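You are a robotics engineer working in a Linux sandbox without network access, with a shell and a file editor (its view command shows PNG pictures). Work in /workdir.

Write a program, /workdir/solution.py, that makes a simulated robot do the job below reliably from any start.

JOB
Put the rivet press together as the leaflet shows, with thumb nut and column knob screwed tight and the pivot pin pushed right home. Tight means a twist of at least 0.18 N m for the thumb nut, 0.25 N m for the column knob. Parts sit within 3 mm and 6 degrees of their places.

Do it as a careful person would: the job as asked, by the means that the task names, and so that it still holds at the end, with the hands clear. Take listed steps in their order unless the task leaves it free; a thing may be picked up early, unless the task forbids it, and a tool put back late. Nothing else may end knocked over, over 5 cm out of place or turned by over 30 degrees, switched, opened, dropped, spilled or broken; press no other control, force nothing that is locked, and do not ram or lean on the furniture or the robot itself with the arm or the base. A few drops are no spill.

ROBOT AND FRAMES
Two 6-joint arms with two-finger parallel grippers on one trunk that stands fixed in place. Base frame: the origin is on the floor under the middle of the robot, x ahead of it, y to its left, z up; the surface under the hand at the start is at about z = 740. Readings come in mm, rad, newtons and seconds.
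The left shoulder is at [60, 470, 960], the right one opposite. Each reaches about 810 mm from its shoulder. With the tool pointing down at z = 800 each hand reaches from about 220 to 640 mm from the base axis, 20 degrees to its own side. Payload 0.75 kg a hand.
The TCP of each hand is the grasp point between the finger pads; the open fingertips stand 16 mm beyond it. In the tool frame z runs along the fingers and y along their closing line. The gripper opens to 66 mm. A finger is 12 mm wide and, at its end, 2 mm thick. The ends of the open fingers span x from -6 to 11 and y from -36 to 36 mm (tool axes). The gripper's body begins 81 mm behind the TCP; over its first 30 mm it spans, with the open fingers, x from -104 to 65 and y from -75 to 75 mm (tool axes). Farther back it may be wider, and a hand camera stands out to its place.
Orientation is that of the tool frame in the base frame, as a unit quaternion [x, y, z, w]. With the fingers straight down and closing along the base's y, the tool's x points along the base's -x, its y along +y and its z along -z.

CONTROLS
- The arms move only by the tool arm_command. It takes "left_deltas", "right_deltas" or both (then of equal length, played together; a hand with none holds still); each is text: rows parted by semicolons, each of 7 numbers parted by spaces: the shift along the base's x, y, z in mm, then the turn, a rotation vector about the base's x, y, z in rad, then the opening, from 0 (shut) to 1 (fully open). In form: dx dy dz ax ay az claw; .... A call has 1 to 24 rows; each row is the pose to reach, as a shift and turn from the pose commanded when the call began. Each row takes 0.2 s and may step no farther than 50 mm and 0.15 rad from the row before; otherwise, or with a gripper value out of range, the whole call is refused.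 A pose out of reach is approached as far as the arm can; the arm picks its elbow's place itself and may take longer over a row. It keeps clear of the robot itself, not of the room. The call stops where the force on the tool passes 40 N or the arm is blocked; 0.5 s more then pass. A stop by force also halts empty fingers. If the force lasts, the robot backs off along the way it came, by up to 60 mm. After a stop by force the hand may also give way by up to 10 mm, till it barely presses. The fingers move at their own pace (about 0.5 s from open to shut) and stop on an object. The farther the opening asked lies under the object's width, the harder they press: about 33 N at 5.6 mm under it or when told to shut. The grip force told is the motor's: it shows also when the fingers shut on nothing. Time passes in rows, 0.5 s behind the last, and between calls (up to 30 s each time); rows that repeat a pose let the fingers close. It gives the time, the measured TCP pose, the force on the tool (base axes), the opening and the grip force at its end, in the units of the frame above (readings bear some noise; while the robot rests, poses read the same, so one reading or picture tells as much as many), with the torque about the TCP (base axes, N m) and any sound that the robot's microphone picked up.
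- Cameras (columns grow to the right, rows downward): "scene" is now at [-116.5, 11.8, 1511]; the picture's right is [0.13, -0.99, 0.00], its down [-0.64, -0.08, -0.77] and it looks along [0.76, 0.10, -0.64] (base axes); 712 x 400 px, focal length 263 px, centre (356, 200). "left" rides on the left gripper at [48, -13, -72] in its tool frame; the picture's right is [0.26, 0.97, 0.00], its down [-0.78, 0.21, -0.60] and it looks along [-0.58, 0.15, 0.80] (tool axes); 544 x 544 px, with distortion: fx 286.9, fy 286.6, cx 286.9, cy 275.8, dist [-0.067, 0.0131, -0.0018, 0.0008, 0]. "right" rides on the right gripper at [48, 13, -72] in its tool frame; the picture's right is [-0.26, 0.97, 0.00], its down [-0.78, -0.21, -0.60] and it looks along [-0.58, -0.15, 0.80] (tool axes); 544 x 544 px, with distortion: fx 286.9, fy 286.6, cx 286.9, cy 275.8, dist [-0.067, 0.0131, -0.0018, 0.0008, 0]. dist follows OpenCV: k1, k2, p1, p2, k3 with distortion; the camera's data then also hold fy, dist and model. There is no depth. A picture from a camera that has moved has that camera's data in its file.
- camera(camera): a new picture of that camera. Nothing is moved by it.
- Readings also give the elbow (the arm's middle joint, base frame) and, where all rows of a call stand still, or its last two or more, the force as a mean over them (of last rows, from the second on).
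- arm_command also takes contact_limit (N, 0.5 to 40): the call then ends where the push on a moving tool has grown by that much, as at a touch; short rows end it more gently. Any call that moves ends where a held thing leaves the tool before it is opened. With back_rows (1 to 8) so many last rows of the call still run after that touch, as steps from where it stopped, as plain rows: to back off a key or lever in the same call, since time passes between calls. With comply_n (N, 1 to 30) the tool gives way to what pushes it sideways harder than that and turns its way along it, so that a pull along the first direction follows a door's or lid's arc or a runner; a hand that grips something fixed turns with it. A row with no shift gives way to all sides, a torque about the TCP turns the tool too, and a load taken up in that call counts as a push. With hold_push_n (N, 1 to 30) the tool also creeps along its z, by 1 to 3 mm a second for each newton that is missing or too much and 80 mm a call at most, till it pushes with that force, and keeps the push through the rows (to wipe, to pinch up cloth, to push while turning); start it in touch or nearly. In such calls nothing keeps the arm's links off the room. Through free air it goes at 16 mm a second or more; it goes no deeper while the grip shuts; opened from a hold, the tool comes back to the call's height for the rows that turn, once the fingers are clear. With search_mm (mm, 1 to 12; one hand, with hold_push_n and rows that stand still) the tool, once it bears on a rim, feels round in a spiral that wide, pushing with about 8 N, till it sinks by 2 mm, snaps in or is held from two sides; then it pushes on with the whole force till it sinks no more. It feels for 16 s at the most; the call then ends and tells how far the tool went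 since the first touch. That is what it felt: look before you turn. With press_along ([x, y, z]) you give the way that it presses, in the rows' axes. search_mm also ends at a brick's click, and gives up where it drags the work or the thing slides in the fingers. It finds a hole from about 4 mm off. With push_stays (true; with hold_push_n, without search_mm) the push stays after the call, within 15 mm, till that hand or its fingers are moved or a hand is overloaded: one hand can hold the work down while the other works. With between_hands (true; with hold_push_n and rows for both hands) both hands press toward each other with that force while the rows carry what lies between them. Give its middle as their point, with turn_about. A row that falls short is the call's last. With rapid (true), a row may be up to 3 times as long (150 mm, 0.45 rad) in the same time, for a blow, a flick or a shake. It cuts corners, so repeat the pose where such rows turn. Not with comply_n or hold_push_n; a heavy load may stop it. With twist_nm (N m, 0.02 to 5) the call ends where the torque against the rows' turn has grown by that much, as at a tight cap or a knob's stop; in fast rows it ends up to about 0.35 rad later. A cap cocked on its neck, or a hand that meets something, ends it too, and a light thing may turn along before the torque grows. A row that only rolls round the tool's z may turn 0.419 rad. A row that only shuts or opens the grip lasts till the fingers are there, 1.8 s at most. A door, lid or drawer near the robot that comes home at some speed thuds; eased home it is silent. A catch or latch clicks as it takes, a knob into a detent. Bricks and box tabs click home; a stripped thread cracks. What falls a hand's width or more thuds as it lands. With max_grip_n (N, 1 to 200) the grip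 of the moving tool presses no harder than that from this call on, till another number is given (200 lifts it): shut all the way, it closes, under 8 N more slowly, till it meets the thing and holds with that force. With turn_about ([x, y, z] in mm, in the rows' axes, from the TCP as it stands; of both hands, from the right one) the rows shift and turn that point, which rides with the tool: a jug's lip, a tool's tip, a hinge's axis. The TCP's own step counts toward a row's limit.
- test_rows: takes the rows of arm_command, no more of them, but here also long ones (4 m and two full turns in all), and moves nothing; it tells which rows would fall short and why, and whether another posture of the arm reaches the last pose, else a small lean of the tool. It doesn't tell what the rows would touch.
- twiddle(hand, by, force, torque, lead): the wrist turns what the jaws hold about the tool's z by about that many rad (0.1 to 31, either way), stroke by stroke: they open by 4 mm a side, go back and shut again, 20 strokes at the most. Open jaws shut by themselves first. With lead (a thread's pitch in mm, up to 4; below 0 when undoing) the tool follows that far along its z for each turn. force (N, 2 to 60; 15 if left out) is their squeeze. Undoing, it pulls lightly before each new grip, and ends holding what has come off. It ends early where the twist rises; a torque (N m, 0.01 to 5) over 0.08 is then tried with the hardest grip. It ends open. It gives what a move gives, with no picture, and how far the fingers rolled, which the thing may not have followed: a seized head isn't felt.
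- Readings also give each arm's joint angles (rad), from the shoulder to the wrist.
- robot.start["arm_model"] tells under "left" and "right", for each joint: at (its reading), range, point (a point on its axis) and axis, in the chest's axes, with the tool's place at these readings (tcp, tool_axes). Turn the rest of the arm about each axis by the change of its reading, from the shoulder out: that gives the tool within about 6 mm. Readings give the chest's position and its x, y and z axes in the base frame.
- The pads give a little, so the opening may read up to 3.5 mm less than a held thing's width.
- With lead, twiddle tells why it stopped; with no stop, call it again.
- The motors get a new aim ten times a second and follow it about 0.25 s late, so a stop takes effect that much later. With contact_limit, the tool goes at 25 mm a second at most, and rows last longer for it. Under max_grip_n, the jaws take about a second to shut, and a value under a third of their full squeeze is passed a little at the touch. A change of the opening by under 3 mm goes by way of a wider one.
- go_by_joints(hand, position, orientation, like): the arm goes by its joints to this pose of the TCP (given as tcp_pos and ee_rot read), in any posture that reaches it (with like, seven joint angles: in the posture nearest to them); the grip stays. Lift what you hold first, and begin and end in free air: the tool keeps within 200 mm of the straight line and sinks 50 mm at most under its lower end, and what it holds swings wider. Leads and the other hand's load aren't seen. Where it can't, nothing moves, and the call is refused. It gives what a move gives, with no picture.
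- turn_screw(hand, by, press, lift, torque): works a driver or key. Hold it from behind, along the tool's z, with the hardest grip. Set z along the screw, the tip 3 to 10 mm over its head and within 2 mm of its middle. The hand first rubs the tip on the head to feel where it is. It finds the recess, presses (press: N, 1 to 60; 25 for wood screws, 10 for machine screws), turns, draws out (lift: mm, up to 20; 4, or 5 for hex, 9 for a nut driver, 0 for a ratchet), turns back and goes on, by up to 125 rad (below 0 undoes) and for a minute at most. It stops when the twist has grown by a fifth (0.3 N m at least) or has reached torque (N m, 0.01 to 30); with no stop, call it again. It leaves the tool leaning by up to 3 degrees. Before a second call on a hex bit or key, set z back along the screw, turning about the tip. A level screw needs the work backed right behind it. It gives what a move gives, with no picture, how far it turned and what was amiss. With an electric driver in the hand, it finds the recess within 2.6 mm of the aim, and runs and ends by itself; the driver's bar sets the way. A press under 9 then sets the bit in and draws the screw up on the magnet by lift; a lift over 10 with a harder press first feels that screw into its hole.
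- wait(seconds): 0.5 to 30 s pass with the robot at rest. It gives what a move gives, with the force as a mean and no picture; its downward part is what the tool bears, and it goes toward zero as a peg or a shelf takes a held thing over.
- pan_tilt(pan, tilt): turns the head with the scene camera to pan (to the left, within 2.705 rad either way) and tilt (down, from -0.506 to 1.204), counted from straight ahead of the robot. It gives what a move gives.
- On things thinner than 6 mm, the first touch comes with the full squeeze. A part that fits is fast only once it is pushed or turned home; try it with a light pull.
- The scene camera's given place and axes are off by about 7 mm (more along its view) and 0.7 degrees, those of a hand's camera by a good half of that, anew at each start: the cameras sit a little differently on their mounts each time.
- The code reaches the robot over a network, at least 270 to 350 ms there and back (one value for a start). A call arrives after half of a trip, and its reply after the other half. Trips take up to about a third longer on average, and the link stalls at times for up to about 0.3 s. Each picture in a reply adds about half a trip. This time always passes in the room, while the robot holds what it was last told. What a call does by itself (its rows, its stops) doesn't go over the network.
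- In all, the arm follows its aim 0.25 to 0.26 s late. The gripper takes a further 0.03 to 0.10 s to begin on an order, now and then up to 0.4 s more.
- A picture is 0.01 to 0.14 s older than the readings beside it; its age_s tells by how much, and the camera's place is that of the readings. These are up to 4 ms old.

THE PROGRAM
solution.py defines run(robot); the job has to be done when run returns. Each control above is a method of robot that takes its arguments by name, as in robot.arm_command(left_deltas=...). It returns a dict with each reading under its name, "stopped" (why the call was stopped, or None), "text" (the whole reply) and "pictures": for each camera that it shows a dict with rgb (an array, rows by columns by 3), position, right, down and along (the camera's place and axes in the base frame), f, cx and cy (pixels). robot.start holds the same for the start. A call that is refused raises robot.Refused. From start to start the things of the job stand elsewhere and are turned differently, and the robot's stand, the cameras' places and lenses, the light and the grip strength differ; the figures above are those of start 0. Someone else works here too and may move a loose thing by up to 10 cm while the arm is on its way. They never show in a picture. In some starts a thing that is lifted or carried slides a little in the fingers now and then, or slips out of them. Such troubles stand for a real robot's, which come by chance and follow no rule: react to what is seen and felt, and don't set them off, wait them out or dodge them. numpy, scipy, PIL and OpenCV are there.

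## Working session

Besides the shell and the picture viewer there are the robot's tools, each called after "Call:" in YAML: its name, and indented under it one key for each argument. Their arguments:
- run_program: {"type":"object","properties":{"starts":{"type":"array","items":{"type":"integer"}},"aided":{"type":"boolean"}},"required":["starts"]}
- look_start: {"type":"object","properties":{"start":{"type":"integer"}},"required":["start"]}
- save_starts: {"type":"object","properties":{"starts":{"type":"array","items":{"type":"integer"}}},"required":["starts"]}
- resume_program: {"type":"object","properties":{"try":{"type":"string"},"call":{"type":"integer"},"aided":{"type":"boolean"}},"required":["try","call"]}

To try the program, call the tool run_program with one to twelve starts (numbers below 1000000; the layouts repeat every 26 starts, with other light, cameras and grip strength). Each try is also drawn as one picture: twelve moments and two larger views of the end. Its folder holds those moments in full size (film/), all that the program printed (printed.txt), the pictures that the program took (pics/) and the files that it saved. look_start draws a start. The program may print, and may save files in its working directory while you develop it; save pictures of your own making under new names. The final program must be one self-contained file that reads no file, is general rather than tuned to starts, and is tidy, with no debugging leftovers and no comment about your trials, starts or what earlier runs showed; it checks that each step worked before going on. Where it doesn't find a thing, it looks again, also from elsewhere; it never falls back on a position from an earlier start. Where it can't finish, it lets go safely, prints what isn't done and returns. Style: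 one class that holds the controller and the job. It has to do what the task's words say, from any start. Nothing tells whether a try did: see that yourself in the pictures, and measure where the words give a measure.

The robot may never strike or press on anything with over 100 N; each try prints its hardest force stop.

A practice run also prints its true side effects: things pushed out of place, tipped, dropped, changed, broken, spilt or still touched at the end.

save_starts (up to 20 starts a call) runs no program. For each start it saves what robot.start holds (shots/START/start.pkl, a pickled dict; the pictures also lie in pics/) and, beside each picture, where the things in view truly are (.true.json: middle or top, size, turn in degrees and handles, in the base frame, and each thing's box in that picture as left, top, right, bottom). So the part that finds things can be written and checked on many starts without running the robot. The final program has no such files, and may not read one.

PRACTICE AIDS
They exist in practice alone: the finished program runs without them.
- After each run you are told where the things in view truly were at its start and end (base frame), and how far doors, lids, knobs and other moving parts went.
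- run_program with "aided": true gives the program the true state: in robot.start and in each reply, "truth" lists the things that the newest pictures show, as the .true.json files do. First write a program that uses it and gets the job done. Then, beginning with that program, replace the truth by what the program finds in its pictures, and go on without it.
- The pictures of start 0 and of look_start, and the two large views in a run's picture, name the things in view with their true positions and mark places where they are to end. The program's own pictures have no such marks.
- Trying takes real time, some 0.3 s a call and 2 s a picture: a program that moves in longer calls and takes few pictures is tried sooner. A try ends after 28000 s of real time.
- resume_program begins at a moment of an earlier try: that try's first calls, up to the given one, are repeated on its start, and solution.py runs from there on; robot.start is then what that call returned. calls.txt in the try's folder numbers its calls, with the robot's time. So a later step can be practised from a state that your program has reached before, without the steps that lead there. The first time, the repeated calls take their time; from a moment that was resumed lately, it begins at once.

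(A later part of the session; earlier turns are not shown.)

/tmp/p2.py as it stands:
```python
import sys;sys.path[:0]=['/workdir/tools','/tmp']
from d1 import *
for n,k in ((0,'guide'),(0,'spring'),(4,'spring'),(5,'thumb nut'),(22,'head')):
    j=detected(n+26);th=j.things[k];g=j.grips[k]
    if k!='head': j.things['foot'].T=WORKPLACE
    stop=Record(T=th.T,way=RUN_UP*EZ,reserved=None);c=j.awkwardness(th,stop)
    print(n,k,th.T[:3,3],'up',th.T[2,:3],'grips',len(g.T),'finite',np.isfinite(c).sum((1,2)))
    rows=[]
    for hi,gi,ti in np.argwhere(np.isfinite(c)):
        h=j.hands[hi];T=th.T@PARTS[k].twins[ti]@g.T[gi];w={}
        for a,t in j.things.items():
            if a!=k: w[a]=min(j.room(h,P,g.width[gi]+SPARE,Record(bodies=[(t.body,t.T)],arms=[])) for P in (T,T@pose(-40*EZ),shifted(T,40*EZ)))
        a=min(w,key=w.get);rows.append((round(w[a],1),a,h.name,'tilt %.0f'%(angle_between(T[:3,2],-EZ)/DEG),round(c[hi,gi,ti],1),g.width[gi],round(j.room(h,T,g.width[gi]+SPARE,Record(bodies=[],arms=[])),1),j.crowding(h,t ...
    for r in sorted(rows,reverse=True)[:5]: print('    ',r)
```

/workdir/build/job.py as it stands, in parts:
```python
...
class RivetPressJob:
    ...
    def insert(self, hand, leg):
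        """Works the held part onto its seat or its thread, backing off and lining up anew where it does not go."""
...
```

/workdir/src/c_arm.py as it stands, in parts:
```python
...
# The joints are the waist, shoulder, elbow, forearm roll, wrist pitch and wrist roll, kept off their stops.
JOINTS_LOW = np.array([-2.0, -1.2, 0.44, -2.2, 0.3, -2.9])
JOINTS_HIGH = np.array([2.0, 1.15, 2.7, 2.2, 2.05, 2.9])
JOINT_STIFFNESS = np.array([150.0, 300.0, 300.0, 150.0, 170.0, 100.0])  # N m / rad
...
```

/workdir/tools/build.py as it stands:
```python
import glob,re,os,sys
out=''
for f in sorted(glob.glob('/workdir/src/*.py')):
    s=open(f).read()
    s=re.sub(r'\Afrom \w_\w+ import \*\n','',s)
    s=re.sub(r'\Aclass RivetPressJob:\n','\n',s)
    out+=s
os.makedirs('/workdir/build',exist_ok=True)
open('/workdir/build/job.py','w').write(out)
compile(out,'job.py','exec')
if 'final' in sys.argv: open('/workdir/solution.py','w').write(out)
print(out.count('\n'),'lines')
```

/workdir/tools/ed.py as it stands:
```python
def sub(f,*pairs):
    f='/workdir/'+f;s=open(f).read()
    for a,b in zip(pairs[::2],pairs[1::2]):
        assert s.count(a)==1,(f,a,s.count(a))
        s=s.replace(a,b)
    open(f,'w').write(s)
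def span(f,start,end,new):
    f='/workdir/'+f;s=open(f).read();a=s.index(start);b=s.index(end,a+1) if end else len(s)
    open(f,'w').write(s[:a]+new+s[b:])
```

```bash
cd /workdir; cat src/h_view.py src/i_plan.py src/j_handle.py
```

```text
class RivetPressJob:
    # ------------------------------------------------------------ choosing where to look from

    def sighting(self, hand, target, heading, dip, distance, roll=0.0):
        """Tool poses from which the camera sees the target just clear of the fingertips."""
        heading, dip, distance, roll = np.broadcast_arrays(heading, dip, distance, roll)
        ray = spun(EZ, heading) @ spun(EY, dip)
        camera = ray @ spun(EX, roll) @ spun(EY, -0.12) @ pose(axes=np.array([EY, EZ, EX]).T)
        return shifted(camera, target - distance[..., None] * ray[..., :3, 0]) @ inverse(hand.mount)

    def viewpoints(self, hand, points, cost, obstacles, others, screens=()):
        """Tool poses that show most of the points, by rising cost(heading, dip, distance)."""
        grid = [a.ravel() for a in np.meshgrid(np.arange(-180, 180, 12) * DEG, np.array([8, 18, 30, 44, 60, 75]) * DEG,
                                               [115, 140, 170, 210, 260, 320], [-0.5, -0.25, 0, 0.25, 0.5])]
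        poses = self.sighting(hand, points.mean(0), *grid)
        costs = strain(self.posture(hand, poses)) + cost(*grid[:3]) + 0.5 * grid[3] ** 2
        queue = [(costs[i], i, False) for i in np.argsort(costs) if np.isfinite(costs[i])]
        shown = {}
        while queue:
            price, i, checked = heapq.heappop(queue)
            if not checked:
                if i // 5 not in shown:
                    shown[i // 5] = in_the_open((poses[i] @ hand.mount)[:3, 3], points, others, screens).mean()
                heapq.heappush(queue, (price + 4 * (1 - shown[i // 5]), i, True))
            elif self.room(hand, poses[i], FULL_GAP, obstacles) >= 16:
                yield poses[i]

    def go_to_first(self, hand, poses):
        """Travels to the first of a few poses to which there is a way."""
        for T in islice(poses, 6):
            if self.route(hand, self.posture(hand, T)):
                return self.travel(hand, T)
        raise Setback("there is no way to a place to look from")

    # ------------------------------------------------------------ surveying the table

    def offers(self, views, volume, name, places, turns, tipped):
        """Fits of a thing to the pictures at the places where its paints show, each with its merit."""
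        body, others, loose = BODIES[name], self.standing(), name in PARTS
        doubt, count = (FOUND_DOUBT, 4) if loose else (LANDMARK_DOUBT, 1) if name in LANDMARKS else (FLAT_DOUBT, 4)
        probe = probes(body)
        for poses in likely_poses(volume, body, probe, rests_of(name, tipped), 7 if loose else 1, places, turns):
            T = max(poses, key=lambda T: paint_score(volume, probe, T) - 0.04 * air_under(body, T, others))
            spread = lever_arm(T[:3, 3] - apply(T, body.middle)) * doubt
            fit = fit_pose(telling_views(views, body, T, others, count), body, T, spread @ spread.T, others)
            if fit and apply(fit.T, body.point)[:, 2].min() > TABLE - (6 if loose else 60):
                fit.name, fit.merit = name, fit.match + paint_score(volume, probe, fit.T if loose else T) / 4
                yield fit

    def identify(self, views, names, rounds):
        """Finds those of the named things whose place is not known, the surest first, in ever wider searches."""
        offers = []
        for least, *breadth in rounds:
            names = [name for name in names if self.things[name].T is None]
            volume = paint_volume(views, self.standing()) if names else None
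            offers += [fit for name in names for fit in self.offers(views, volume, name, *breadth)]
            for fit in sorted(offers, key=lambda fit: -fit.merit):
                thing = self.things[fit.name]
                if thing.T is None and fit.merit > least and all(
                        max(overlap(thing.body, fit.T, body, T), overlap(body, T, thing.body, fit.T)) < 0.15
                        for body, T in self.standing(self.things["die board"], self.things["ram board"])):
                    self.believe(thing, fit.T, 4 * fit.cov)
            self.debug = offers

    def calibrate(self, views):
        """Works out anew, from all pictures of a survey, what the hands' readings are off by."""
        readings = self.readings
        self.cov = np.diag(np.r_[HAND_DOUBT, HAND_DOUBT, np.ones(6 * len(BODIES))] ** 2)
        for thing in self.things.values():
            if thing.T is not None and thing.name in PARTS:
                self.believe(thing, thing.T, np.diag((FOUND_DOUBT / 2) ** 2))
            elif thing.T is not None:
                flat = pose((*thing.T[:2, 3], TABLE), aligning(thing.T[:3, 2], EZ) @ thing.T[:3, :3])
                self.believe(thing, flat, np.diag(FLAT_DOUBT ** 2))
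        bias = np.zeros(len(self.cov))
        for hand in self.hands:
            hand.error[STRAY] = 0
            bias[hand.slots] = hand.error / HAND_DOUBT ** 2
        for _ in range(2):
            for view in views:
                self.note(view.readings)
                self.study(view)
            self.note(readings)
            self.correct(-self.cov @ bias)
            bias[:] = 0
        self.cov *= 2

    def sweep(self, shift):
        """Pictures of the whole table from both hands."""
        views = []
        for hand in self.hands:
            self.go_home(self.other(hand))
            for x, y, z, yaw, pitch in np.add(SURVEY, shift):
                with suppress(Setback):
                    axes = turn(EZ * hand.side * yaw * DEG) @ turn(EY * pitch * DEG) @ DOWN
                    self.travel(hand, pose((x, hand.side * y, z), axes))
                    views.append(self.snap(hand))
            self.go_home(hand)
            hand.table_tint = table_tint([view for view in views if view.hand is hand])
        return views

    def survey(self):
        """Finds all things whose place is not known, looking again from elsewhere if need be."""
        for shift in ((0, 0, 0, 0, 0), (-25, -45, 30, -12, -8), (20, 30, 10, 12, 5)):
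            if not self.missing():
                return
            views = self.sweep(shift)
            for _ in range(2 if set(LANDMARKS) & set(self.missing()) else 1):
                self.identify(views, LANDMARKS, [(0.6, 3, 2, False)])
                for thing in (self.things[name] for name in self.mounted):
                    if thing.T is None and self.things["foot"].T is not None:
                        self.believe(thing, self.seat(thing), np.eye(6))
                self.calibrate(views)
            self.identify(views, ["leaflet"], [(0.4, 3, 2, False)])
            self.identify(views, PARTS, ROUNDS)
        if self.missing():
            raise Setback("not to be found: " + ", ".join(self.missing()))

    def missing(self):
        return [name for name in (*LANDMARKS, *PARTS) if self.things[name].T is None]
class RivetPressJob:
    # ------------------------------------------------------------ choosing grips

    def seat(self, thing):
        part = PARTS[thing.name]
        return self.things[part.on].T @ part.seat

    def way_out(self, thing):
        """The direction, in the base frame, from which a part goes onto its seat."""
        part = PARTS[thing.name]
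        return self.things[part.on].T[:3, :3] @ part.way

    def spots(self, thing, reserved):
        """Free places on the table, well apart, with what their closeness to other things costs."""
        grid = np.array([(x, y, TABLE) for x in range(270, 521, 25) for y in range(-400, 401, 25)])
        free = np.min([body_distance(body, T, grid + 5 * EZ, 200) for body, T in self.standing(thing) + reserved], 0)
        free -= np.sort(thing.body.bounds.half)[1]
        chosen = []
        for i in np.argsort(-free.clip(max=80) + 0.02 * np.abs(grid[:, 1])):
            if free[i] > 20 and all(norm(grid[i] - grid[k]) > 70 for k in chosen):
                chosen.append(i)
        return [(grid[i], 1 - min(free[i], 80) / 80) for i in chosen]

    def stages(self, thing, rests, reserved=(), count=30):
        """Places where a part could be put down between two grips."""
        yaws = np.arange(12) * np.pi / 6
        stages = []
        for spot, cost in self.spots(thing, list(reserved))[:count]:
            for up in rests:
                alike = len(PARTS[thing.name].twins) > 20 and abs(up[2]) > 0.99
                stages += [Record(T=T, way=RUN_UP * EZ, cost=cost + angle_between(up, EZ), reserved=list(reserved))
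                           for T in shifted(resting(thing.body, up, yaws[:1] if alike else yaws), spot)]
        return stages

    def awkwardness(self, thing, stop):
        """What it costs each hand, with each grip and turn, to hold a part at a stop; crowding is not counted."""
        grips = self.grips[thing.name]
        poses = stop.T @ PARTS[thing.name].twins @ grips.T[:, None]
        corners = np.vstack([s.corners for s in PALM[:3]] + [FINGER[0].corners])
        able = (poses[..., 2, :3] @ corners.T).min(-1) + poses[..., 2, 3] > TABLE + 1
        able &= poses[..., 2, 2] < 0.2
        cost = np.full((2,) + able.shape, np.inf)
        poses = poses[able]
        poses = np.stack([poses, shifted(poses, stop.way), poses @ pose(-RUN_UP * EZ)])
        for k, hand in enumerate(self.hands if able.any() else ()):
            q = self.posture(hand, poses)
            lack = np.maximum(1.5 - shoulder_reserve(q[0], PARTS[thing.name].mass), 0)
            toil = 0.5 * lack if stop.T is thing.T else np.where(lack < 1, lack, np.inf)
            askew = 1 + poses[0, :, :3, 2] @ unit(stop.way)
            if stop.reserved is None and stop.T is not thing.T:
                toil += 3.5 * askew + 10 * np.maximum(STEADY_BEND - q[1, :, 2], 0)
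            cost[k, able] = strain(q).max(0) + 0.5 * askew + toil
        return cost

    def crowding(self, hand, thing, stop, grip, twin):
        """What the things around cost a hand that holds a part at a stop; inf if they are in the way."""
        grips = self.grips[thing.name]
        T = stop.T @ PARTS[thing.name].twins[twin] @ grips.T[grip]
        obstacles = Record(bodies=self.standing(thing) + [(PLATFORM, pose())], arms=[])
        least = 10.0
        for place in (T, T @ pose(-RUN_UP / 2 * EZ), T @ pose(-RUN_UP * EZ), shifted(T, stop.way)):
            least = self.room(hand, place, grips.width[grip] + SPARE, obstacles, enough=least)
            if least < 1.2:
                return np.inf
        if stop.T is thing.T and not self.hoist(hand, thing, T, grips.width[grip], obstacles)[1]:
            return np.inf
        if stop.reserved is not None:
            skin = apply(stop.T, thing.body.skin)
            if min(body_distance(body, T, skin, 12).min() for body, T in obstacles.bodies + stop.reserved) < 12:
                return np.inf
        return 2 * (1 - least / 10) ** 2

    def cheapest_legs(self, thing, stops, ends, axial=False):
        """The cheapest chain of carries from the first stop to one of the ends, as a list of legs, or None.

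        Only the grips on the chain that is best so far are tested against the things around.
        """
        grips, part = self.grips[thing.name], PARTS[thing.name]
        cost = np.array([self.awkwardness(thing, stop) for stop in stops])
        if axial:
            cost[np.ix_(ends, range(2), ~grips.axial)] = np.inf
        best, tested = cost.min(-1), set()
        finish = np.where(np.isin(np.arange(len(stops)), ends), 0, np.inf)
        toll = np.array([np.inf] + [stop.cost for stop in stops[1:]])
        for _ in range(4000):
            value, choices = finish, []
            for _ in range(4 if len(stops) > len(ends) + 1 else 1):
                onward = best + (toll + value)[:, None, None]
                total = (best + onward.min(0) + grips.cost + 2.5).reshape(len(stops), -1)
                choices.append((total.argmin(1), onward.argmin(0).ravel()))
                value = np.minimum(finish, total.min(1))
            if not np.isfinite(value[0]):
                return None
            legs, at, changed = [], 0, False
            while at not in ends:
                picks, targets = choices.pop()
                k, grip = divmod(picks[at], len(grips.T))
                pair = at, targets[picks[at]]
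                twins = [cost[i, k, grip].argmin() for i in pair]
                legs.append(Record(hand=self.hands[k], grip=grips.T[grip], width=grips.width[grip], cost=value[0],
                                   twin=part.twins[twins[0]], stop=stops[pair[1]], turn=part.twins[twins[1]]))
                for i, twin in zip(pair, twins):
                    if (i, k, grip, twin) not in tested:
                        tested.add((i, k, grip, twin))
                        cost[i, k, grip, twin] += self.crowding(self.hands[k], thing, stops[i], grip, twin)
                        best[i, k, grip], changed = cost[i, k, grip].min(), True
                at = pair[1]
            if not changed:
                return legs
        return None

    def plan(self, thing):
        """The carries that bring a part to its seat: one if that is good enough, else by way of the table."""
        part = PARTS[thing.name]
        stops = [Record(T=thing.T, way=RUN_UP * EZ, reserved=None),
                 Record(T=self.seat(thing), way=(part.depth + 25) * self.way_out(thing), cost=0.0, reserved=None)]
        legs = self.cheapest_legs(thing, stops, [1], part.twist)
        if not legs or legs[0].cost > 7.5:
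            stops += self.stages(thing, part.rests[:1])
            legs = self.cheapest_legs(thing, stops, [1], part.twist)
        legs = legs or self.cheapest_legs(thing, stops + self.stages(thing, part.rests[1:], count=6), [1], part.twist)
        if not legs:
            raise Setback("no grip brings it to its place")
        return legs

    def plan_aside(self, thing, reserved):
        """The carry that brings a part to a place on the table which is clear of the reserved ones."""
        ups = PARTS[thing.name].rests
        for rests in (ups[:1], ups[1:]):
            stops = [Record(T=thing.T, way=RUN_UP * EZ, reserved=None)] + self.stages(thing, rests, reserved, 14)
            legs = self.cheapest_legs(thing, stops, list(range(1, len(stops))))
            if legs:
                return legs[0]
        raise Setback("the " + thing.name + " cannot be put aside")
class RivetPressJob:
    # ------------------------------------------------------------ taking and putting down

    def hoist(self, hand, thing, T, gap, obstacles):
        """Postures that raise a part held at T, and whether they are clear of the obstacles.

        Where the shoulder is too weak for that, the part is first slid nearer as far as there is room. Then the
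        elbow raises it, and the wrist swings it in until the shoulder can take over.
        """
        def weak(there):
            return shoulder_reserve(self.posture(hand, there), PARTS[thing.name].mass) < 0.5

        cargo, poses = apply(inverse(T) @ self.place(thing), thing.body.skin), [T]
        step = 6 * unit((hand.shoulder - T[:3, 3]) * (1, 1, 0))
        while weak(poses[-1]) and self.room(hand, shifted(poses[-1], step + 6 * EZ), gap, obstacles, cargo) > 4.5:
            poses.append(shifted(poses[-1], step))
        T = poses[-1]
        if not weak(T):
            return self.posture(hand, np.vstack([poses, between(T, shifted(T, RUN_UP * EZ), 8)])), True
        arm = links(hand.shoulder, self.posture(hand, T))
        axis, (elbow, wrist) = arm.axes[1], arm.points[2:4]
        swings = apply(pose(elbow) @ spun(axis, np.linspace(0.1, -0.9, 201)) @ pose(-elbow), wrist) - wrist
        clear = True
        for k in range(1, 30):
            pitched = pose(wrist) @ spun(axis, max(k - 7, 0) * 2.5 * DEG) @ pose(-wrist) @ T
            rise = min(k / 7, 1) * RUN_UP + apply(T, cargo)[:, 2].min() - apply(pitched, cargo)[:, 2].min()
            poses.append(shifted(pitched, swings[np.abs(swings[:, 2] - rise).argmin()]))
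            if k >= 7:
                clear = clear and self.room(hand, poses[-1], gap, obstacles, cargo) > 6
                if not weak(poses[-1]):
                    break
        path = self.posture(hand, np.array(poses))
        return path, clear and not weak(poses[-1]) and np.isfinite(strain(path)).all()

    def take_hold(self, hand, thing, grip, width):
        """Comes up to a thing, looking at it on the way, and shuts the fingers on it."""
        hand.opening = min(width + SPARE, FULL_GAP)
        self.travel(hand, thing.T @ grip @ pose(-RUN_UP * EZ))
        for back, step in ((12, 6), (0, 3)):
            meant = thing.T @ grip
            self.sighted(hand, thing)
            off = difference(thing.T @ grip, meant)
            if norm(off[:3]) > 12 or norm(off[3:]) > 15 * DEG:
                raise Setback("the " + thing.name + " has moved")
            self.slide(hand, thing.T @ grip @ pose(-back * EZ), step)
        self.set_gap(hand, 0)
        if not width - 4 < hand.gap < width + 3:
            self.unsettle(thing, 3)
            raise Setback("the fingers missed the " + thing.name)

    def pick(self, thing, leg):
        """Takes a part up with the planned grip and measures how it sits in the hand."""
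        hand = leg.hand
        self.go_home(self.other(hand))
        self.believe(thing, thing.T @ leg.twin, self.cov[np.ix_(thing.slots, thing.slots)])
        self.take_hold(hand, thing, leg.grip, leg.width)
        meant, met = (pose(-PAD) @ inverse(T) for T in (leg.grip, inverse(thing.T) @ self.tool(hand)))
        off = difference(met @ inverse(meant), pose()) * (1, 0, 1, 0, 1, 0)
        self.believe(thing, self.tool(hand) @ pose(PAD) @ nudged(pose(), off) @ meant, np.zeros((6, 6)), hand)
        hand.load = thing
        path, _ = self.hoist(hand, thing, self.tool(hand), hand.gap, self.obstacles(hand))
        self.expect_free(self.follow(hand, path, free=False))
        self.check_load(hand, 1.0)

    def check_load(self, hand, doubt=0.3):
        """Measures how the held part sits in the hand now."""
        if hand.gap < 2:
            raise Setback("the " + hand.load.name + " has slipped out")
        self.unsettle(hand.load, doubt)
        return self.sighted(hand, hand.load)

    def carrying(self, hand, T):
        """The tool pose that brings the held part to T."""
        return T @ inverse(hand.load.T)

    def let_go(self, hand, T, spare=SPARE):
        """Opens the fingers around the held part, which is expected at T."""
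        self.relax(hand)
        self.set_gap(hand, hand.gap + spare)
        self.believe(hand.load, T, np.diag(np.array([1, 1, 1.5, 0.02, 0.02, 0.02]) ** 2))
        hand.load = None

    def draw_back(self, hand):
        self.slide(hand, self.tool(hand) @ pose(-RUN_UP * EZ), 6)

    def put_down(self, hand, T):
        """Lowers the held part onto the table and lets it go."""
        thing = hand.load
        self.travel(hand, self.carrying(hand, shifted(T, RUN_UP * EZ)))
        for height, step in ((14, 8), (4, 4)):
            with suppress(Setback):
                self.check_load(hand)
            self.slide(hand, self.carrying(hand, shifted(T, height * EZ)), step)
        self.bear(hand, self.carrying(hand, shifted(T, -1.0 * EZ)))
        now = self.place(thing)
        self.let_go(hand, shifted(T, (now - T)[:3, 3] * (1, 1, 0)))
        self.draw_back(hand)
        self.sighted(hand, thing)

    def set_aside(self, thing, reserved):
        leg = self.plan_aside(thing, reserved)
        self.pick(thing, leg)
        self.put_down(leg.hand, leg.stop.T @ leg.turn)
```

```bash
cd /workdir; cat src/k_mount.py src/l_drag.py src/m_job.py
```

```text
class RivetPressJob:
    # ------------------------------------------------------------ mounting

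    def station(self, hand, leg, height):
        """The tool pose that holds the part at a height over its seat."""
        thing = hand.load
        return self.carrying(hand, shifted(self.seat(thing) @ leg.turn, height * self.way_out(thing)))

    def misfit(self, thing, leg):
        """Height of a part's leading end over its seat, its sideways miss there and its turn from it."""
        seat, T, way = self.seat(thing) @ leg.turn, self.place(thing), self.way_out(thing)
        lead = apply(inverse(leg.turn), PARTS[thing.name].lead)
        off = apply(T, lead) - apply(seat, lead)
        return float(off @ way), off - (off @ way) * way, difference(T, seat)[3:]

    def watch(self, hand, points, poses):
        """Brings the other camera to where it sees the points from the side and leaves this hand its poses."""
        mate, sight = self.other(hand), unit(points.mean(0) - self.camera(hand)[:3, 3])

        def cost(heading, dip, distance):
            ray = np.stack([np.cos(heading) * np.cos(dip), np.sin(heading) * np.cos(dip), -np.sin(dip)], -1)
            return 1.5 * (ray @ sight) ** 2 + 1.5 * (dip - 0.3) ** 2 + distance / 120

        obstacles = self.obstacles(mate)
        obstacles.arms += [self.arm_shape(hand, self.posture(hand, T), hand.gap + SPARE) for T in poses]
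        self.go_to_first(mate, self.viewpoints(mate, points, cost, obstacles, self.standing(),
                                               hand_solids(self.tool(hand), hand.gap)))

    def hover(self, hand, leg):
        """Holds the part a little over where it goes in, with the other camera on it."""
        thing, part = hand.load, PARTS[hand.load.name]
        if part.twist:
            rolls = self.posture(hand, self.carrying(hand, self.seat(thing) @ part.twins))[:, 5]
            leg.turn = part.twins[np.abs(rolls + STROKE - 0.1).argmin()]
        self.travel(hand, self.station(hand, leg, part.depth + 25))
        self.slide(hand, self.station(hand, leg, part.depth + 11), 4)
        seated = self.station(hand, leg, 0)
        poses = [seated, seated @ pose(-RUN_UP * EZ)] + list(seated @ ROUND[::3] if part.twist else ())
        near = thing.body.point[cdist(thing.body.point, [apply(inverse(leg.turn), part.lead)])[:, 0] < 32]
        self.watch(hand, apply(self.place(thing), near[::len(near) // 40 + 1]), poses)

    def unsettle_press(self, times):
        for name in ["foot"] + self.mounted:
            self.unsettle(self.things[name], times)

    def review(self, hand, leg, doubt=0.7):
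        """Looks at the held part with both cameras; returns its height over its seat."""
        self.unsettle_press(0.25 * doubt)
        seen = self.check_load(hand, doubt).seen | self.look(self.other(hand)).seen
        if not seen & {"foot", *self.mounted}:
            self.sighted(self.other(hand), self.things["foot"])
        return self.misfit(hand.load, leg)[0]

    def centred(self, hand, leg, height):
        """A posture close by that has the held part's leading end on its line, at a height over its seat."""
        thing = hand.load
        now, miss, _ = self.misfit(thing, leg)
        lead = apply(self.place(thing) @ inverse(leg.turn), PARTS[thing.name].lead)
        return self.inching(hand, lead, (height - now) * self.way_out(thing) - miss)

    def line_up(self, hand, leg):
        """Brings the held part from where it hovers to just over its rim."""
        rim = PARTS[hand.load.name].depth
        self.review(hand, leg, 0.3)
        _, miss, askew = self.misfit(hand.load, leg)
        if norm(miss) > 2 or norm(askew) > 1.2 * DEG:
            self.slide(hand, self.station(hand, leg, rim + 11), 4)
        for above in (6.5, 3):
            self.expect_free(self.follow(hand, np.linspace(hand.q, self.centred(hand, leg, rim + above), 4)[1:]))
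        self.review(hand, leg, 0.2)

    def push(self, thing):
        return -PARTS[thing.name].push * self.way_out(thing)

    def rub(self, hand, leg, reach):
        """Presses the held part on and circles it inward, with the wrist alone."""
        q = self.centred(hand, leg, self.misfit(hand.load, leg)[0] - 1)
        radius = reach / TOOL_LENGTH * np.interp(SCAN, (0, 0.7, 2, 2 * np.pi), (0, 1, 1, 0))
        path = np.tile(q, (len(SCAN), 1))
        path[:, 3] += radius * np.cos(3 * SCAN) / np.sin(q[4])
        path[:, 4] += radius * np.sin(3 * SCAN)
        self.follow(hand, path, self.push(hand.load), free=False)

    def swing(self, hand, leg):
        """Presses the held part on and swings it a little about its leading end."""
        thing = hand.load
        pivot = pose(apply(self.seat(thing), PARTS[thing.name].lead))
        poses = (pivot @ spun(self.way_out(thing), 2.5 * DEG * np.sin(SCAN)) @ inverse(pivot)
                 @ self.station(hand, leg, self.misfit(thing, leg)[0] - 1))
        self.follow(hand, self.posture(hand, poses), self.push(thing), free=False)

    def enter(self, hand, leg):
        """Works the held part's leading end past its rim; tells whether it went."""
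        thing, part = hand.load, PARTS[hand.load.name]
        now, under = self.misfit(thing, leg)[0], part.depth - (1.0 if part.twist else 1.5)
        first, last = (self.centred(hand, leg, height) for height in (now - 0.5, min(now, part.depth) - 1))
        self.follow(hand, [first, *np.linspace(first, last, 4)], self.push(thing) / 2, free=False)
        for reach in (1.3, 2.2):
            if self.misfit(thing, leg)[0] > under:
                self.rub(hand, leg, reach)
            if self.review(hand, leg) < under and norm(self.misfit(thing, leg)[1]) < 4:
                return True
        return False

    def feed(self, hand, leg):
        """Moves the entered part on in short steps and works it past snags; tells whether it reached its seat."""
        thing, snags = hand.load, 0
        while snags < 4:
            goal = max(self.misfit(thing, leg)[0] - 7, 0)
            self.bear(hand, self.station(hand, leg, goal), self.push(thing) * (goal == 0), step=3)
            if self.misfit(thing, leg)[0] < goal + 4 and goal:
                continue
            if self.review(hand, leg) < 1.6:
                return True
            snags += 1
            if thing.name == "guide":
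                self.swing(hand, leg)
            else:
                self.rub(hand, leg, 1.8)
        return False

    def back_out(self, hand):
        """Draws the held part off its rim, if it is on or in it."""
        thing, part = hand.load, PARTS[hand.load.name]
        way = self.way_out(thing)
        off = apply(self.place(thing), thing.body.middle) - apply(self.seat(thing), thing.body.middle)
        if off @ way < part.depth + 9 and norm(cross(off, way)) < 20:
            self.bear(hand, shifted(self.tool(hand), (part.depth + 11 - off @ way) * way), step=4)

    def insert(self, hand, leg):
        """Works the held part onto its seat or its thread, backing off and lining up anew where it does not go."""
        part = PARTS[hand.load.name]
        for _ in range(7):
            self.line_up(hand, leg)
            if self.enter(hand, leg) and (self.catch_thread if part.twist else self.feed)(hand, leg):
                return
            self.back_out(hand)
            if part.twist:
                self.roll(hand, 0.1 - STROKE)
        raise Setback("it does not go in")

    def mount(self, hand, leg):
        """Sets the held part on its seat, screws it down if it has a thread, and takes the hand away."""
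        thing = hand.load
        self.hover(hand, leg)
        self.insert(hand, leg)
        if PARTS[thing.name].twist:
            self.let_go(hand, shifted(self.seat(thing), self.misfit(thing, leg)[0] * EZ), 10)
            self.screw_down(hand, thing)
        else:
            self.let_go(hand, self.seat(thing) @ leg.turn)
        self.draw_back(hand)

    # ------------------------------------------------------------ screwing

    def centre_on(self, hand, thing):
        """Sets the open hand's roll axis on that of a round part, with the pads at its pinch."""
        axis, grip = -thing.T[:3, 2], np.r_[-hand.error[6:8], PAD[2]]
        pinch = apply(thing.T, PARTS[thing.name].pinches[0][0])
        for _ in range(3):
            tool = self.tool(hand)
            off = pinch - apply(tool, grip)
            if norm(off[:2]) < 1.3 and abs(off[2]) < 2.2:
                return
            T = pose(pinch, aligning(tool[:3, 2], axis) @ tool[:3, :3]) @ pose(-grip)
            if norm(off) > 8:
                for place in (tool, T):
                    self.slide(hand, shifted(place, -25 * axis), 6)
            if norm(off) > 8 or angle_between(tool[:3, 2], axis) > 3 * DEG:
                self.slide(hand, T, 3)
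            else:
                self.follow(hand, [self.inching(hand, pinch, off * (1, 1, abs(off[2]) > 1.5))] * 2)
            self.relax(hand)

    def catch_thread(self, hand, leg):
        """Gives the held part its first turn; tells whether it then holds against a light pull."""
        thing, way = hand.load, self.way_out(hand.load)
        before = self.misfit(thing, leg)[0]
        self.relax(hand)
        self.roll(hand, STROKE)
        self.bear(hand, shifted(self.tool(hand), 2 * way), 4 * way)
        return self.review(hand, leg) < before + 1

    def stroke(self, hand, thing, start, end, step, twist):
        """Grips a part on its thread, rolls the wrist and lets go; tells whether the twist grew by that much."""
        width = PARTS[thing.name].pinches[0][2]
        self.expect_free(self.roll(hand, start))
        self.centre_on(hand, thing)
        self.set_gap(hand, 0)
        stopped = self.roll(hand, end, step, twist_nm=twist) if abs(hand.gap - width) < 3.5 else None
        held = abs(hand.gap - width) < 3.5
        self.set_gap(hand, width + 10)
        if held:
            thing.T = shifted(thing.T, -EZ * (hand.q[5] - start) / (2 * np.pi) * PARTS[thing.name].pitch)
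        else:
            self.look(hand)
        return held and "torque" in (stopped or "")

    def screw_down(self, hand, thing):
        """Runs a part down its thread, stroke by stroke, and then tightens it slowly, well over what is asked."""
        for _ in range(22):
            if (self.stroke(hand, thing, -STROKE, STROKE, 0.4, 0.1) and thing.T[2, 3] < self.seat(thing)[2, 3] + 2
                    and self.stroke(hand, thing, 0, 1.4, 0.06, 1.5 * PARTS[thing.name].twist)):
                return
        raise Setback("it does not come tight")
class RivetPressJob:
    # ------------------------------------------------------------ bringing the foot within reach

    def drag_toil(self, bosses, aheads):
        """What each leg of each way costs either hand, for its length, the load on the waist and the reach."""
        way = bosses[:, -1:] - bosses[:, :1] + 1e-6
        along = np.cos(np.angle(aheads / way))
        toil = []
        for hand in self.hands:
            arm = bosses - complex(*hand.shoulder[:2])
            waist = DRAG_PULL * (0.6 + 0.4 * np.abs(along)) * np.abs((arm / way * np.abs(way)).imag) / 1000
            stretch = (np.abs(arm) - 580).clip(0) / 60
            rate = 1 + (waist - 7.5).clip(0) ** 2 / 2 + stretch ** 2 + stretch ** 4 + 3 * along.clip(max=0) ** 2
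            toil.append((rate * np.abs(way) / 100).mean(1))
        return np.array(toil)

    def drag_way(self):
        """Legs (hand, poses) that bring the foot to the workplace, and the parts that are in their way."""
        foot, random = self.things["foot"], np.random.default_rng(0)
        start, goal = on_plan(foot.T), on_plan(WORKPLACE)[0]
        corners = np.array([40 + 60j, 40 - 60j, -140 - 60j, -140 + 60j, 40 + 60j])
        rim = np.interp(np.arange(24) / 6, range(5), corners)
        plans = {t.name: floor_plan(t.body, t.T) for t in self.things.values() if t.T is not None and t is not foot}
        plans["platform"] = floor_plan(PLATFORM, pose())
        first = {name: plan(start[0] + start[1] * rim).min() for name, plan in plans.items()}
        stops = np.array([start[0] * 0.7 + goal * 0.3, start[0] * 0.3 + goal * 0.7, goal])[:, None]
        for spread in 130 * 0.62 ** np.arange(8):
            noise = random.normal(size=(3, 2500, 2)) @ (1, 1j) * np.minimum([[200], [200], [20]], spread)
            stops = np.hstack([stops, stops[:, random.integers(stops.shape[1], size=2500)] + noise])
            bosses, aheads = trailing(*start, stops)
            toil = self.drag_toil(bosses, aheads)
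            cost = toil.min(0).sum(0) + 1.5 * np.abs(np.diff(toil.argmin(0), axis=0)).sum(0)
            cost += 7 * misplacement(bosses[-1, -1], aheads[-1, -1]) ** 1.5
            outline = (bosses[:, 1:, :, None] + aheads[:, 1:, :, None] * rim).astype(np.complex64)
            blocked = {}
            for name in (name for name in plans if first[name] < 330):
                lack = (min(16, first[name] - 2) - plans[name](outline).min(3)).clip(0)
                if name in PARTS:
                    blocked[name] = (lack.max((0, 1)) > 4) | (first[name] < 1)
                    cost += (3 + 5 * PARTS[name].mass) * (lack.max((0, 1)) / 4).clip(max=1)
                else:
                    cost += lack.max((0, 1)) / 2 + lack.sum((0, 1)) / 10
            order = np.argsort(cost)[:int(spread) // 2 + 5]
            stops, best = stops[:, order], order[0]
        legs = [(self.hands[k], off_plan(boss, ahead))
                for k, boss, ahead in zip(toil[..., best].argmin(0), bosses[..., best], aheads[..., best])]
        self.debug = cost[best], toil[..., best].min(0)
        return legs, [self.things[name] for name in blocked if blocked[name][best]]

    def drag_grip(self, legs):
        """The grip on the boss that serves longest on the legs of the first hand, and those legs as far as it does."""
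        hand, grips, foot = legs[0][0], self.grips["foot"], self.things["foot"]
        poses = np.vstack([leg for _, leg in takewhile(lambda leg: leg[0] is hand, legs)])
        tools = poses @ grips.T[:, None]
        costs = strain(self.posture(hand, tools))
        costs[:, 0] += strain(self.posture(hand, tools[:, 0] @ pose(-RUN_UP * EZ)))
        obstacles, best = Record(bodies=self.standing(foot) + [(PLATFORM, pose())], arms=[]), (0, None, 0)
        for grip, path, cost, toll in zip(grips.T, tools, costs, grips.cost):
            count = np.isfinite(cost.cumsum()).sum()
            if count and count - cost[:count].mean() - toll > best[0]:
                count = next((i for i in range(count) if self.room(hand, path[i], 32 + SPARE, obstacles) < 5), count)
                merit = count - cost[:count].mean() - toll if count > 1 else 0
                best = max(best, (merit, grip, count), key=lambda option: option[0])
        _, grip, count = best
        if grip is None:
            raise Setback("the foot cannot be gripped")
        return grip, [leg for leg in np.split(poses[:count], range(11, count, 11)) if len(leg) > 1]

    def drag(self, hand, grip, legs):
        """Takes most of the foot's weight off its front and slides it along the legs."""
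        foot = self.things["foot"]
        self.go_home(self.other(hand))
        self.take_hold(hand, foot, grip, 32)
        grip = inverse(foot.T) @ self.tool(hand)
        for leg in legs:
            way = apply(leg[-1], BOSS) - apply(leg[0], BOSS)
            if norm(way) < 4:
                continue
            pull = DRAG_PULL * (0.6 + 0.4 * np.abs(leg[:, :3, 1] @ unit(way)).mean())
            path = self.posture(hand, leg @ grip)
            steps = np.linspace(0, len(path) - 1, int(norm(way) / 6) + 2)
            path = np.array([np.interp(steps, range(len(path)), joint) for joint in path.T]).T
            stopped = self.follow(hand, [*path, path[-1]], DRAG_LIFT * EZ + pull * unit(way), free=False)
            self.relax(hand)
            self.believe(foot, off_plan(*on_plan(self.tool(hand) @ inverse(grip))), np.diag(DRAGGED_DOUBT ** 2))
            self.sighted(hand, foot)
            off = difference(foot.T, leg[-1])
            if stopped or norm(off[:3]) > 20 or abs(off[5]) > 12 * DEG:
                break
        self.set_gap(hand, 32 + SPARE)
        self.believe(foot, off_plan(*on_plan(foot.T)), np.diag((DRAGGED_DOUBT * (0.5, 0.5, 1, 1, 1, 0.3)) ** 2))
        self.draw_back(hand)
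        self.sighted(hand, foot)

    def bring_foot(self):
        """Drags the foot to the workplace, after putting aside the parts that are in its way."""
        for _ in range(12):
            if misplacement(*on_plan(self.things["foot"].T)) < 1:
                return
            legs, crowd = self.drag_way()
            swept = [(BODIES["foot"], T) for _, leg in legs for T in leg[::2]]
            for thing in crowd:
                self.set_aside(thing, swept)
            self.drag(legs[0][0], *self.drag_grip(legs))
        raise Setback("it does not come to the workplace")
class RivetPressJob:
    # ------------------------------------------------------------ the assembly

    def seated(self, thing):
        """Whether a part sits where it belongs, in any of its like turns."""
        places = self.seat(thing) @ PARTS[thing.name].twins
        offs = [(norm(apply(thing.T, thing.body.middle) - apply(T, thing.body.middle)),
                 norm(difference(thing.T, T)[3:]) if len(places) < 20 else angle_between(thing.T[:3, 2], T[:3, 2]))
                for T in places]
        return any(shift < 3 and tilt < 6 * DEG for shift, tilt in offs)

    def install(self, thing):
        """Brings a part to its seat, by way of the table where one grip does not do, and checks it there."""
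        for _ in range(5):
            leg = self.plan(thing)[0]
            self.pick(thing, leg)
            if leg.stop.reserved is not None:
                self.put_down(leg.hand, leg.stop.T @ leg.turn)
                continue
            self.mount(leg.hand, leg)
            self.unsettle_press(0.7)
            self.look(self.other(leg.hand))
            self.sighted(leg.hand, thing)
            if self.seated(thing):
                return self.mounted.append(thing.name)
        raise Setback("the " + thing.name + " does not come to sit right")

    def unload(self, hand):
        """Puts the held part down wherever the present grip allows."""
        thing, part = hand.load, PARTS[hand.load.name]
        if self.things[part.on].T is not None:
            self.back_out(hand)
        stages, obstacles = self.stages(thing, part.rests, count=12), self.obstacles(hand)
        places = np.array([stage.T for stage in stages])[:, None] @ part.twins
        tools = self.carrying(hand, places)
        costs = strain(self.posture(hand, np.stack([tools, shifted(tools, RUN_UP * EZ)]))).max(0)
        costs += np.array([stage.cost for stage in stages])[:, None]
        for i in zip(*np.unravel_index(np.argsort(costs, axis=None), costs.shape)):
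            if np.isfinite(costs[i]) and self.room(hand, tools[i], hand.gap + SPARE, obstacles, enough=3) > 1:
                return self.put_down(hand, places[i])
        raise Setback("there is no place to put the " + thing.name + " down")

    def clear_hands(self):
        """Frees both hands, whatever they were doing, and takes them home."""
        for hand in sorted(self.hands, key=lambda hand: hand.load is not None):
            if hand.load and hand.gap < 2:
                self.forget(hand.load)
                hand.load = None
            if hand.load:
                self.unload(hand)
            elif hand.opening == 0:
                self.set_gap(hand, hand.gap + SPARE)
            if self.room(hand, self.tool(hand), hand.gap, self.obstacles(hand)) < 12:
                with suppress(Setback):
                    self.draw_back(hand)
            self.go_home(hand)

    def persist(self, step, *things):
        """Does a step; after a setback it clears the hands, looks for what is lost and tries again."""
        for attempt in range(6):
            try:
                if attempt:
                    self.clear_hands()
                self.survey()
                return step(*things)
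            except Setback as setback:
                self.report(setback)
        raise Setback("gave up")

    def report(self, setback):
        print("Setback:", setback)

    def assemble(self):
        for hand in self.hands:
            self.take_over(hand)
        try:
            self.persist(self.bring_foot)
            for name in PARTS:
                self.persist(self.install, self.things[name])
            print("The press is assembled.")
        except Setback:
            print("Not mounted:", ", ".join(name for name in PARTS if name not in self.mounted))
        with suppress(Setback):
            self.clear_hands()


def run(robot):
    RivetPressJob(robot).assemble()
```

```bash
cd /workdir; python3 - <<'E'
import sys;sys.path.insert(0,'tools')
from ed import *
sub('src/c_arm.py','JOINTS_LOW = np.array([-2.0, -1.2, 0.44, -2.2, 0.3, -2.9])','JOINTS_LOW = np.array([-2.0, -1.2, 0.44, -2.2, 0.2, -2.9])','JOINTS_HIGH = np.array([2.0, 1.15,','JOINTS_HIGH = np.array([2.0, 1.19,')
E
python3 tools/build.py; python3 /tmp/p2.py
```

```text
2114 lines
0 guide [419.6 173.2 753.6] up [-0.1  1.  -0. ] grips 77 finite [0 0]
0 spring [ 725.1 -206.5  741.5] up [-0. -0.  1.] grips 72 finite [ 0 24]
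     (np.float64(11.7), 'foot', 'right', 'tilt 39', np.float64(1.2), np.int64(21), np.float64(11.7), 0.0)
     (np.float64(11.7), 'foot', 'right', 'tilt 39', np.float64(1.2), np.int64(21), np.float64(11.7), 0.0)
     (np.float64(5.7), 'ram', 'right', 'tilt 49', np.float64(1.3), np.int64(21), np.float64(11.7), inf)
     (np.float64(5.7), 'ram', 'right', 'tilt 49', np.float64(1.3), np.int64(21), np.float64(11.7), inf)
     (np.float64(0.2), 'lever', 'right', 'tilt 49', np.float64(1.4), np.int64(21), np.float64(4.2), inf)
4 spring [646.2 -41.6 749.7] up [ 0. -0.  1.] grips 72 finite [ 0 16]
     (np.float64(9.4), 'ram board', 'right', 'tilt 51', np.float64(1.4), np.int64(21), np.float64(19.9), np.float64(0.006745435967399531))
     (np.float64(9.4), 'ram board', 'right', 'tilt 51', np.float64(1.4), np.int64(21), np.float64(19.9), np.float64(0.006745435967399531))
     (np.float64(1.0), 'ram board', 'right', 'tilt 51', np.float64(1.6), np.int64(21), np.float64(19.8), inf)
     (np.float64(1.0), 'ram board', 'right', 'tilt 51', np.float64(1.6), np.int64(21), np.float64(19.8), inf)
     (np.float64(-0.6), 'foot', 'right', 'tilt 51', np.float64(1.5), np.int64(21), np.float64(-0.6), inf)
5 thumb nut [618.3   5.5 739.8] up [-0. -0.  1.] grips 116 finite [12 12]
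     (20.0, 'foot', 'right', 'tilt 49', np.float64(1.5), np.float64(26.5), 20.0, 0.0)
     (20.0, 'foot', 'right', 'tilt 49', np.float64(1.5), np.float64(26.5), 20.0, 0.0)
     (np.float64(18.5), 'knob', 'left', 'tilt 50', np.float64(1.4), np.float64(26.5), 20.0, 0.0)
     (np.float64(18.5), 'knob', 'left', 'tilt 50', np.float64(1.4), np.float64(26.5), 20.0, 0.0)
     (np.float64(18.0), 'head', 'right', 'tilt 49', np.float64(1.5), np.float64(26.5), 20.0, 0.0)
22 head [519.8 -30.3 755.7] up [-0.9 -0.   0.5] grips 91 finite [6 0]
     (np.float64(-4.0), 'foot', 'left', 'tilt 66', np.float64(2.7), np.float64(32.0), np.float64(-2.2), inf)
     (np.float64(-7.7), 'foot', 'left', 'tilt 66', np.float64(2.5), np.float64(32.0), np.float64(-0.9), inf)
     (np.float64(-14.2), 'foot', 'left', 'tilt 63', np.float64(1.8), np.float64(32.0), np.float64(2.6), inf)
     (np.float64(-14.3), 'foot', 'left', 'tilt 63', np.float64(1.7), np.float64(32.0), np.float64(3.5), inf)
     (np.float64(-14.6), 'foot', 'left', 'tilt 62', np.float64(2.1), np.float64(32.0), np.float64(6.4), inf)
```

```bash
cd /workdir; cat src/a_geom.py | grep -n "^def \|^class " ; grep -n "^def " src/b_see.py src/e_find.py; cat tools/out.sh; cat /tmp/top.py; cat tools/show.py
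```

```text
22:def turn(vector):
29:def turn_vector(matrix):
33:def pose(position=(0, 0, 0), axes=np.eye(3)):
41:def spun(axis, angles):
46:def inverse(T):
51:def apply(T, points):
57:def shifted(T, shift):
61:def nudged(T, step):
66:def difference(A, B):
71:def between(A, B, count):
76:def lever_arm(offset):
83:def unit(v):
88:def norm(v):
92:def cross(a, b):
96:def angle_between(a, b):
100:def aligning(a, b):
110:def box(xs, ys, zs, paint=None, bevel=0.0):
116:def rod(start, end, diameter, paint=None, bevel=0.0):
124:def post(x, y, zs, diameter, paint=None, bevel=0.0):
128:def moved(piece, T):
133:def piece_distance(piece, points):
143:def filled(pieces, points):
151:def piece_edges(piece, step):
172:def piece_skin(piece, step=8.0):
184:def shape(step, *pieces):
199:def body_distance(body, T, points, within):
209:def solid(corners):
216:def solid_distance(body, points):
220:def behind_solid(body, eye, points, margin):
229:def ray_span(piece, eye, rays):
245:def first_hit(body, eye, rays):
259:def outline(body, eye):
src/b_see.py:6:def develop(picture):
src/b_see.py:22:def project(view, points):
src/b_see.py:27:def rays_of(view, pixels):
src/b_see.py:32:def in_sight(view, pixels, depth):
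src/b_see.py:39:def sample(image, pixels):
src/b_see.py:43:def crosswise(tensor, nx, ny):
src/b_see.py:50:def trace(view, points, tangents):
src/b_see.py:60:def edge_offsets(view, pixels, normal, spread):
src/b_see.py:76:def edge_maps(view, blur):
src/b_see.py:91:def direction_bins(normal):
src/b_see.py:95:def hidden_by(body, T, eye, points, slack=1.5):
src/b_see.py:109:def in_the_open(eye, points, others, screens):
src/b_see.py:122:def visible_edges(view, body, T, others=()):
src/b_see.py:133:def edge_scores(view, edges, poses, blur):
src/b_see.py:144:def pixel_doubt(view, edges, T, cov):
src/b_see.py:152:def hunt(sights, T, cov, doubt):
src/b_see.py:168:def fit_pose(views, body, start, cov, others=()):
src/e_find.py:23:def paint_numbers(body):
src/e_find.py:27:def tints(view):
src/e_find.py:34:def backdrop(view, standing):
src/e_find.py:47:def table_tint(views):
src/e_find.py:57:def paint_volume(views, standing):
src/e_find.py:78:def probes(body):
src/e_find.py:89:def paint_scores(volume, probe, T, lifts):
src/e_find.py:100:def paint_score(volume, probe, T):
src/e_find.py:106:def likely_poses(volume, body, probe, rests, lifts, places, count):
src/e_find.py:124:def air_under(body, T, others):
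src/e_find.py:130:def rests_of(name, tipped):
src/e_find.py:141:def overlap(body, T, other, place):
src/e_find.py:146:def telling_views(views, body, T, others, count):
#!/bin/bash
# out.sh RUN [all]
f=$(ls /workdir/runs/$1*/out.txt); date
for g in $f; do echo "== $g"
sed -E 's/(left|right) joints allow[^|]*\|//; s/; the commanded pose is now the measured one//; s/stopped in row [0-9]+ \((left|right) hand\): //; s/ +/ /g' $g | { if [ "$2" = all ]; then cat; else grep -v -e ' look ' -e 'sank and bears'; fi; } | cut -c1-260
done
import sys;sys.path[:0]=['/workdir/tools']
from dev import *
def draw(j,extra=(),S=.42):
    im=np.full((int(640*S),int(1150*S),3),255,np.uint8)
    P=lambda p:np.c_[(600-p[:,1])*S,(800-p[:,0])*S].astype(np.int32)
    cv2.line(im,*map(tuple,P(np.array([[190,600],[190,-550]]))),(0,0,0))
    def body(b,T,col,fill):
        for p in b.pieces:
            if p.paint:
                h=cv2.convexHull(P(apply(T,piece_skin(p))))
                if fill: cv2.fillConvexPoly(im,h,{'teal':(160,160,0),'steel':(130,130,130),'board':(240,210,190),'wood':(120,190,220),'black':(0,0,0),'brass':(0,170,210),'orange':(0,120,255),'red':(0,0,220),'paper':(230,230,230)}[p.paint])
                cv2.polylines(im,[h],True,col)
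    for n,t in j.things.items():
        if t.T is not None: body(t.body,t.T,(60,60,60),1)
    for b,T,col in extra: body(b,T,col,0)
    return im
if __name__=='__main__':
    ims=[]
    for n in range(26):
        j=offline(n);ims.append(draw(j,[(BODIES['foot'],pose((315,105,740),turn(EZ*-105*DEG)),(0,0,255))]))
    sheet(ims[:13]+ims[:0],'/workdir/v/a.png',3,labels=list(map(str,range(13))));sheet(ims[13:],'/workdir/v/b.png',3,labels=list(map(str,range(13,26))))
import sys;sys.path[:0]=['/workdir/tools']
from dev import *
# show.py rundir out thing half scale cols n1 n2 ...   (thing '-' = whole picture; prefix '+' = no overlay)
run,out,thing,half,scale,cols=sys.argv[1:7];ims=[];labs=[]
plain=thing.startswith('+');thing=thing.lstrip('+').replace('_',' ')
for n in sys.argv[7:]:
    v=loadview(glob.glob(f'/workdir/runs/{run}*/views/{int(n):04d}.pkl')[0]);th=v.d['things']
    c=apply(th[thing],BODIES[thing].middle) if thing in th else None
    ims.append(overlay(v,[] if plain else [(BODIES[k],T) for k,T in th.items()],float(scale),c,int(half)));labs.append(n+v.d['hand'][0])
sheet(ims,'/workdir/v/'+out+'.png',int(cols),labels=labs)
```

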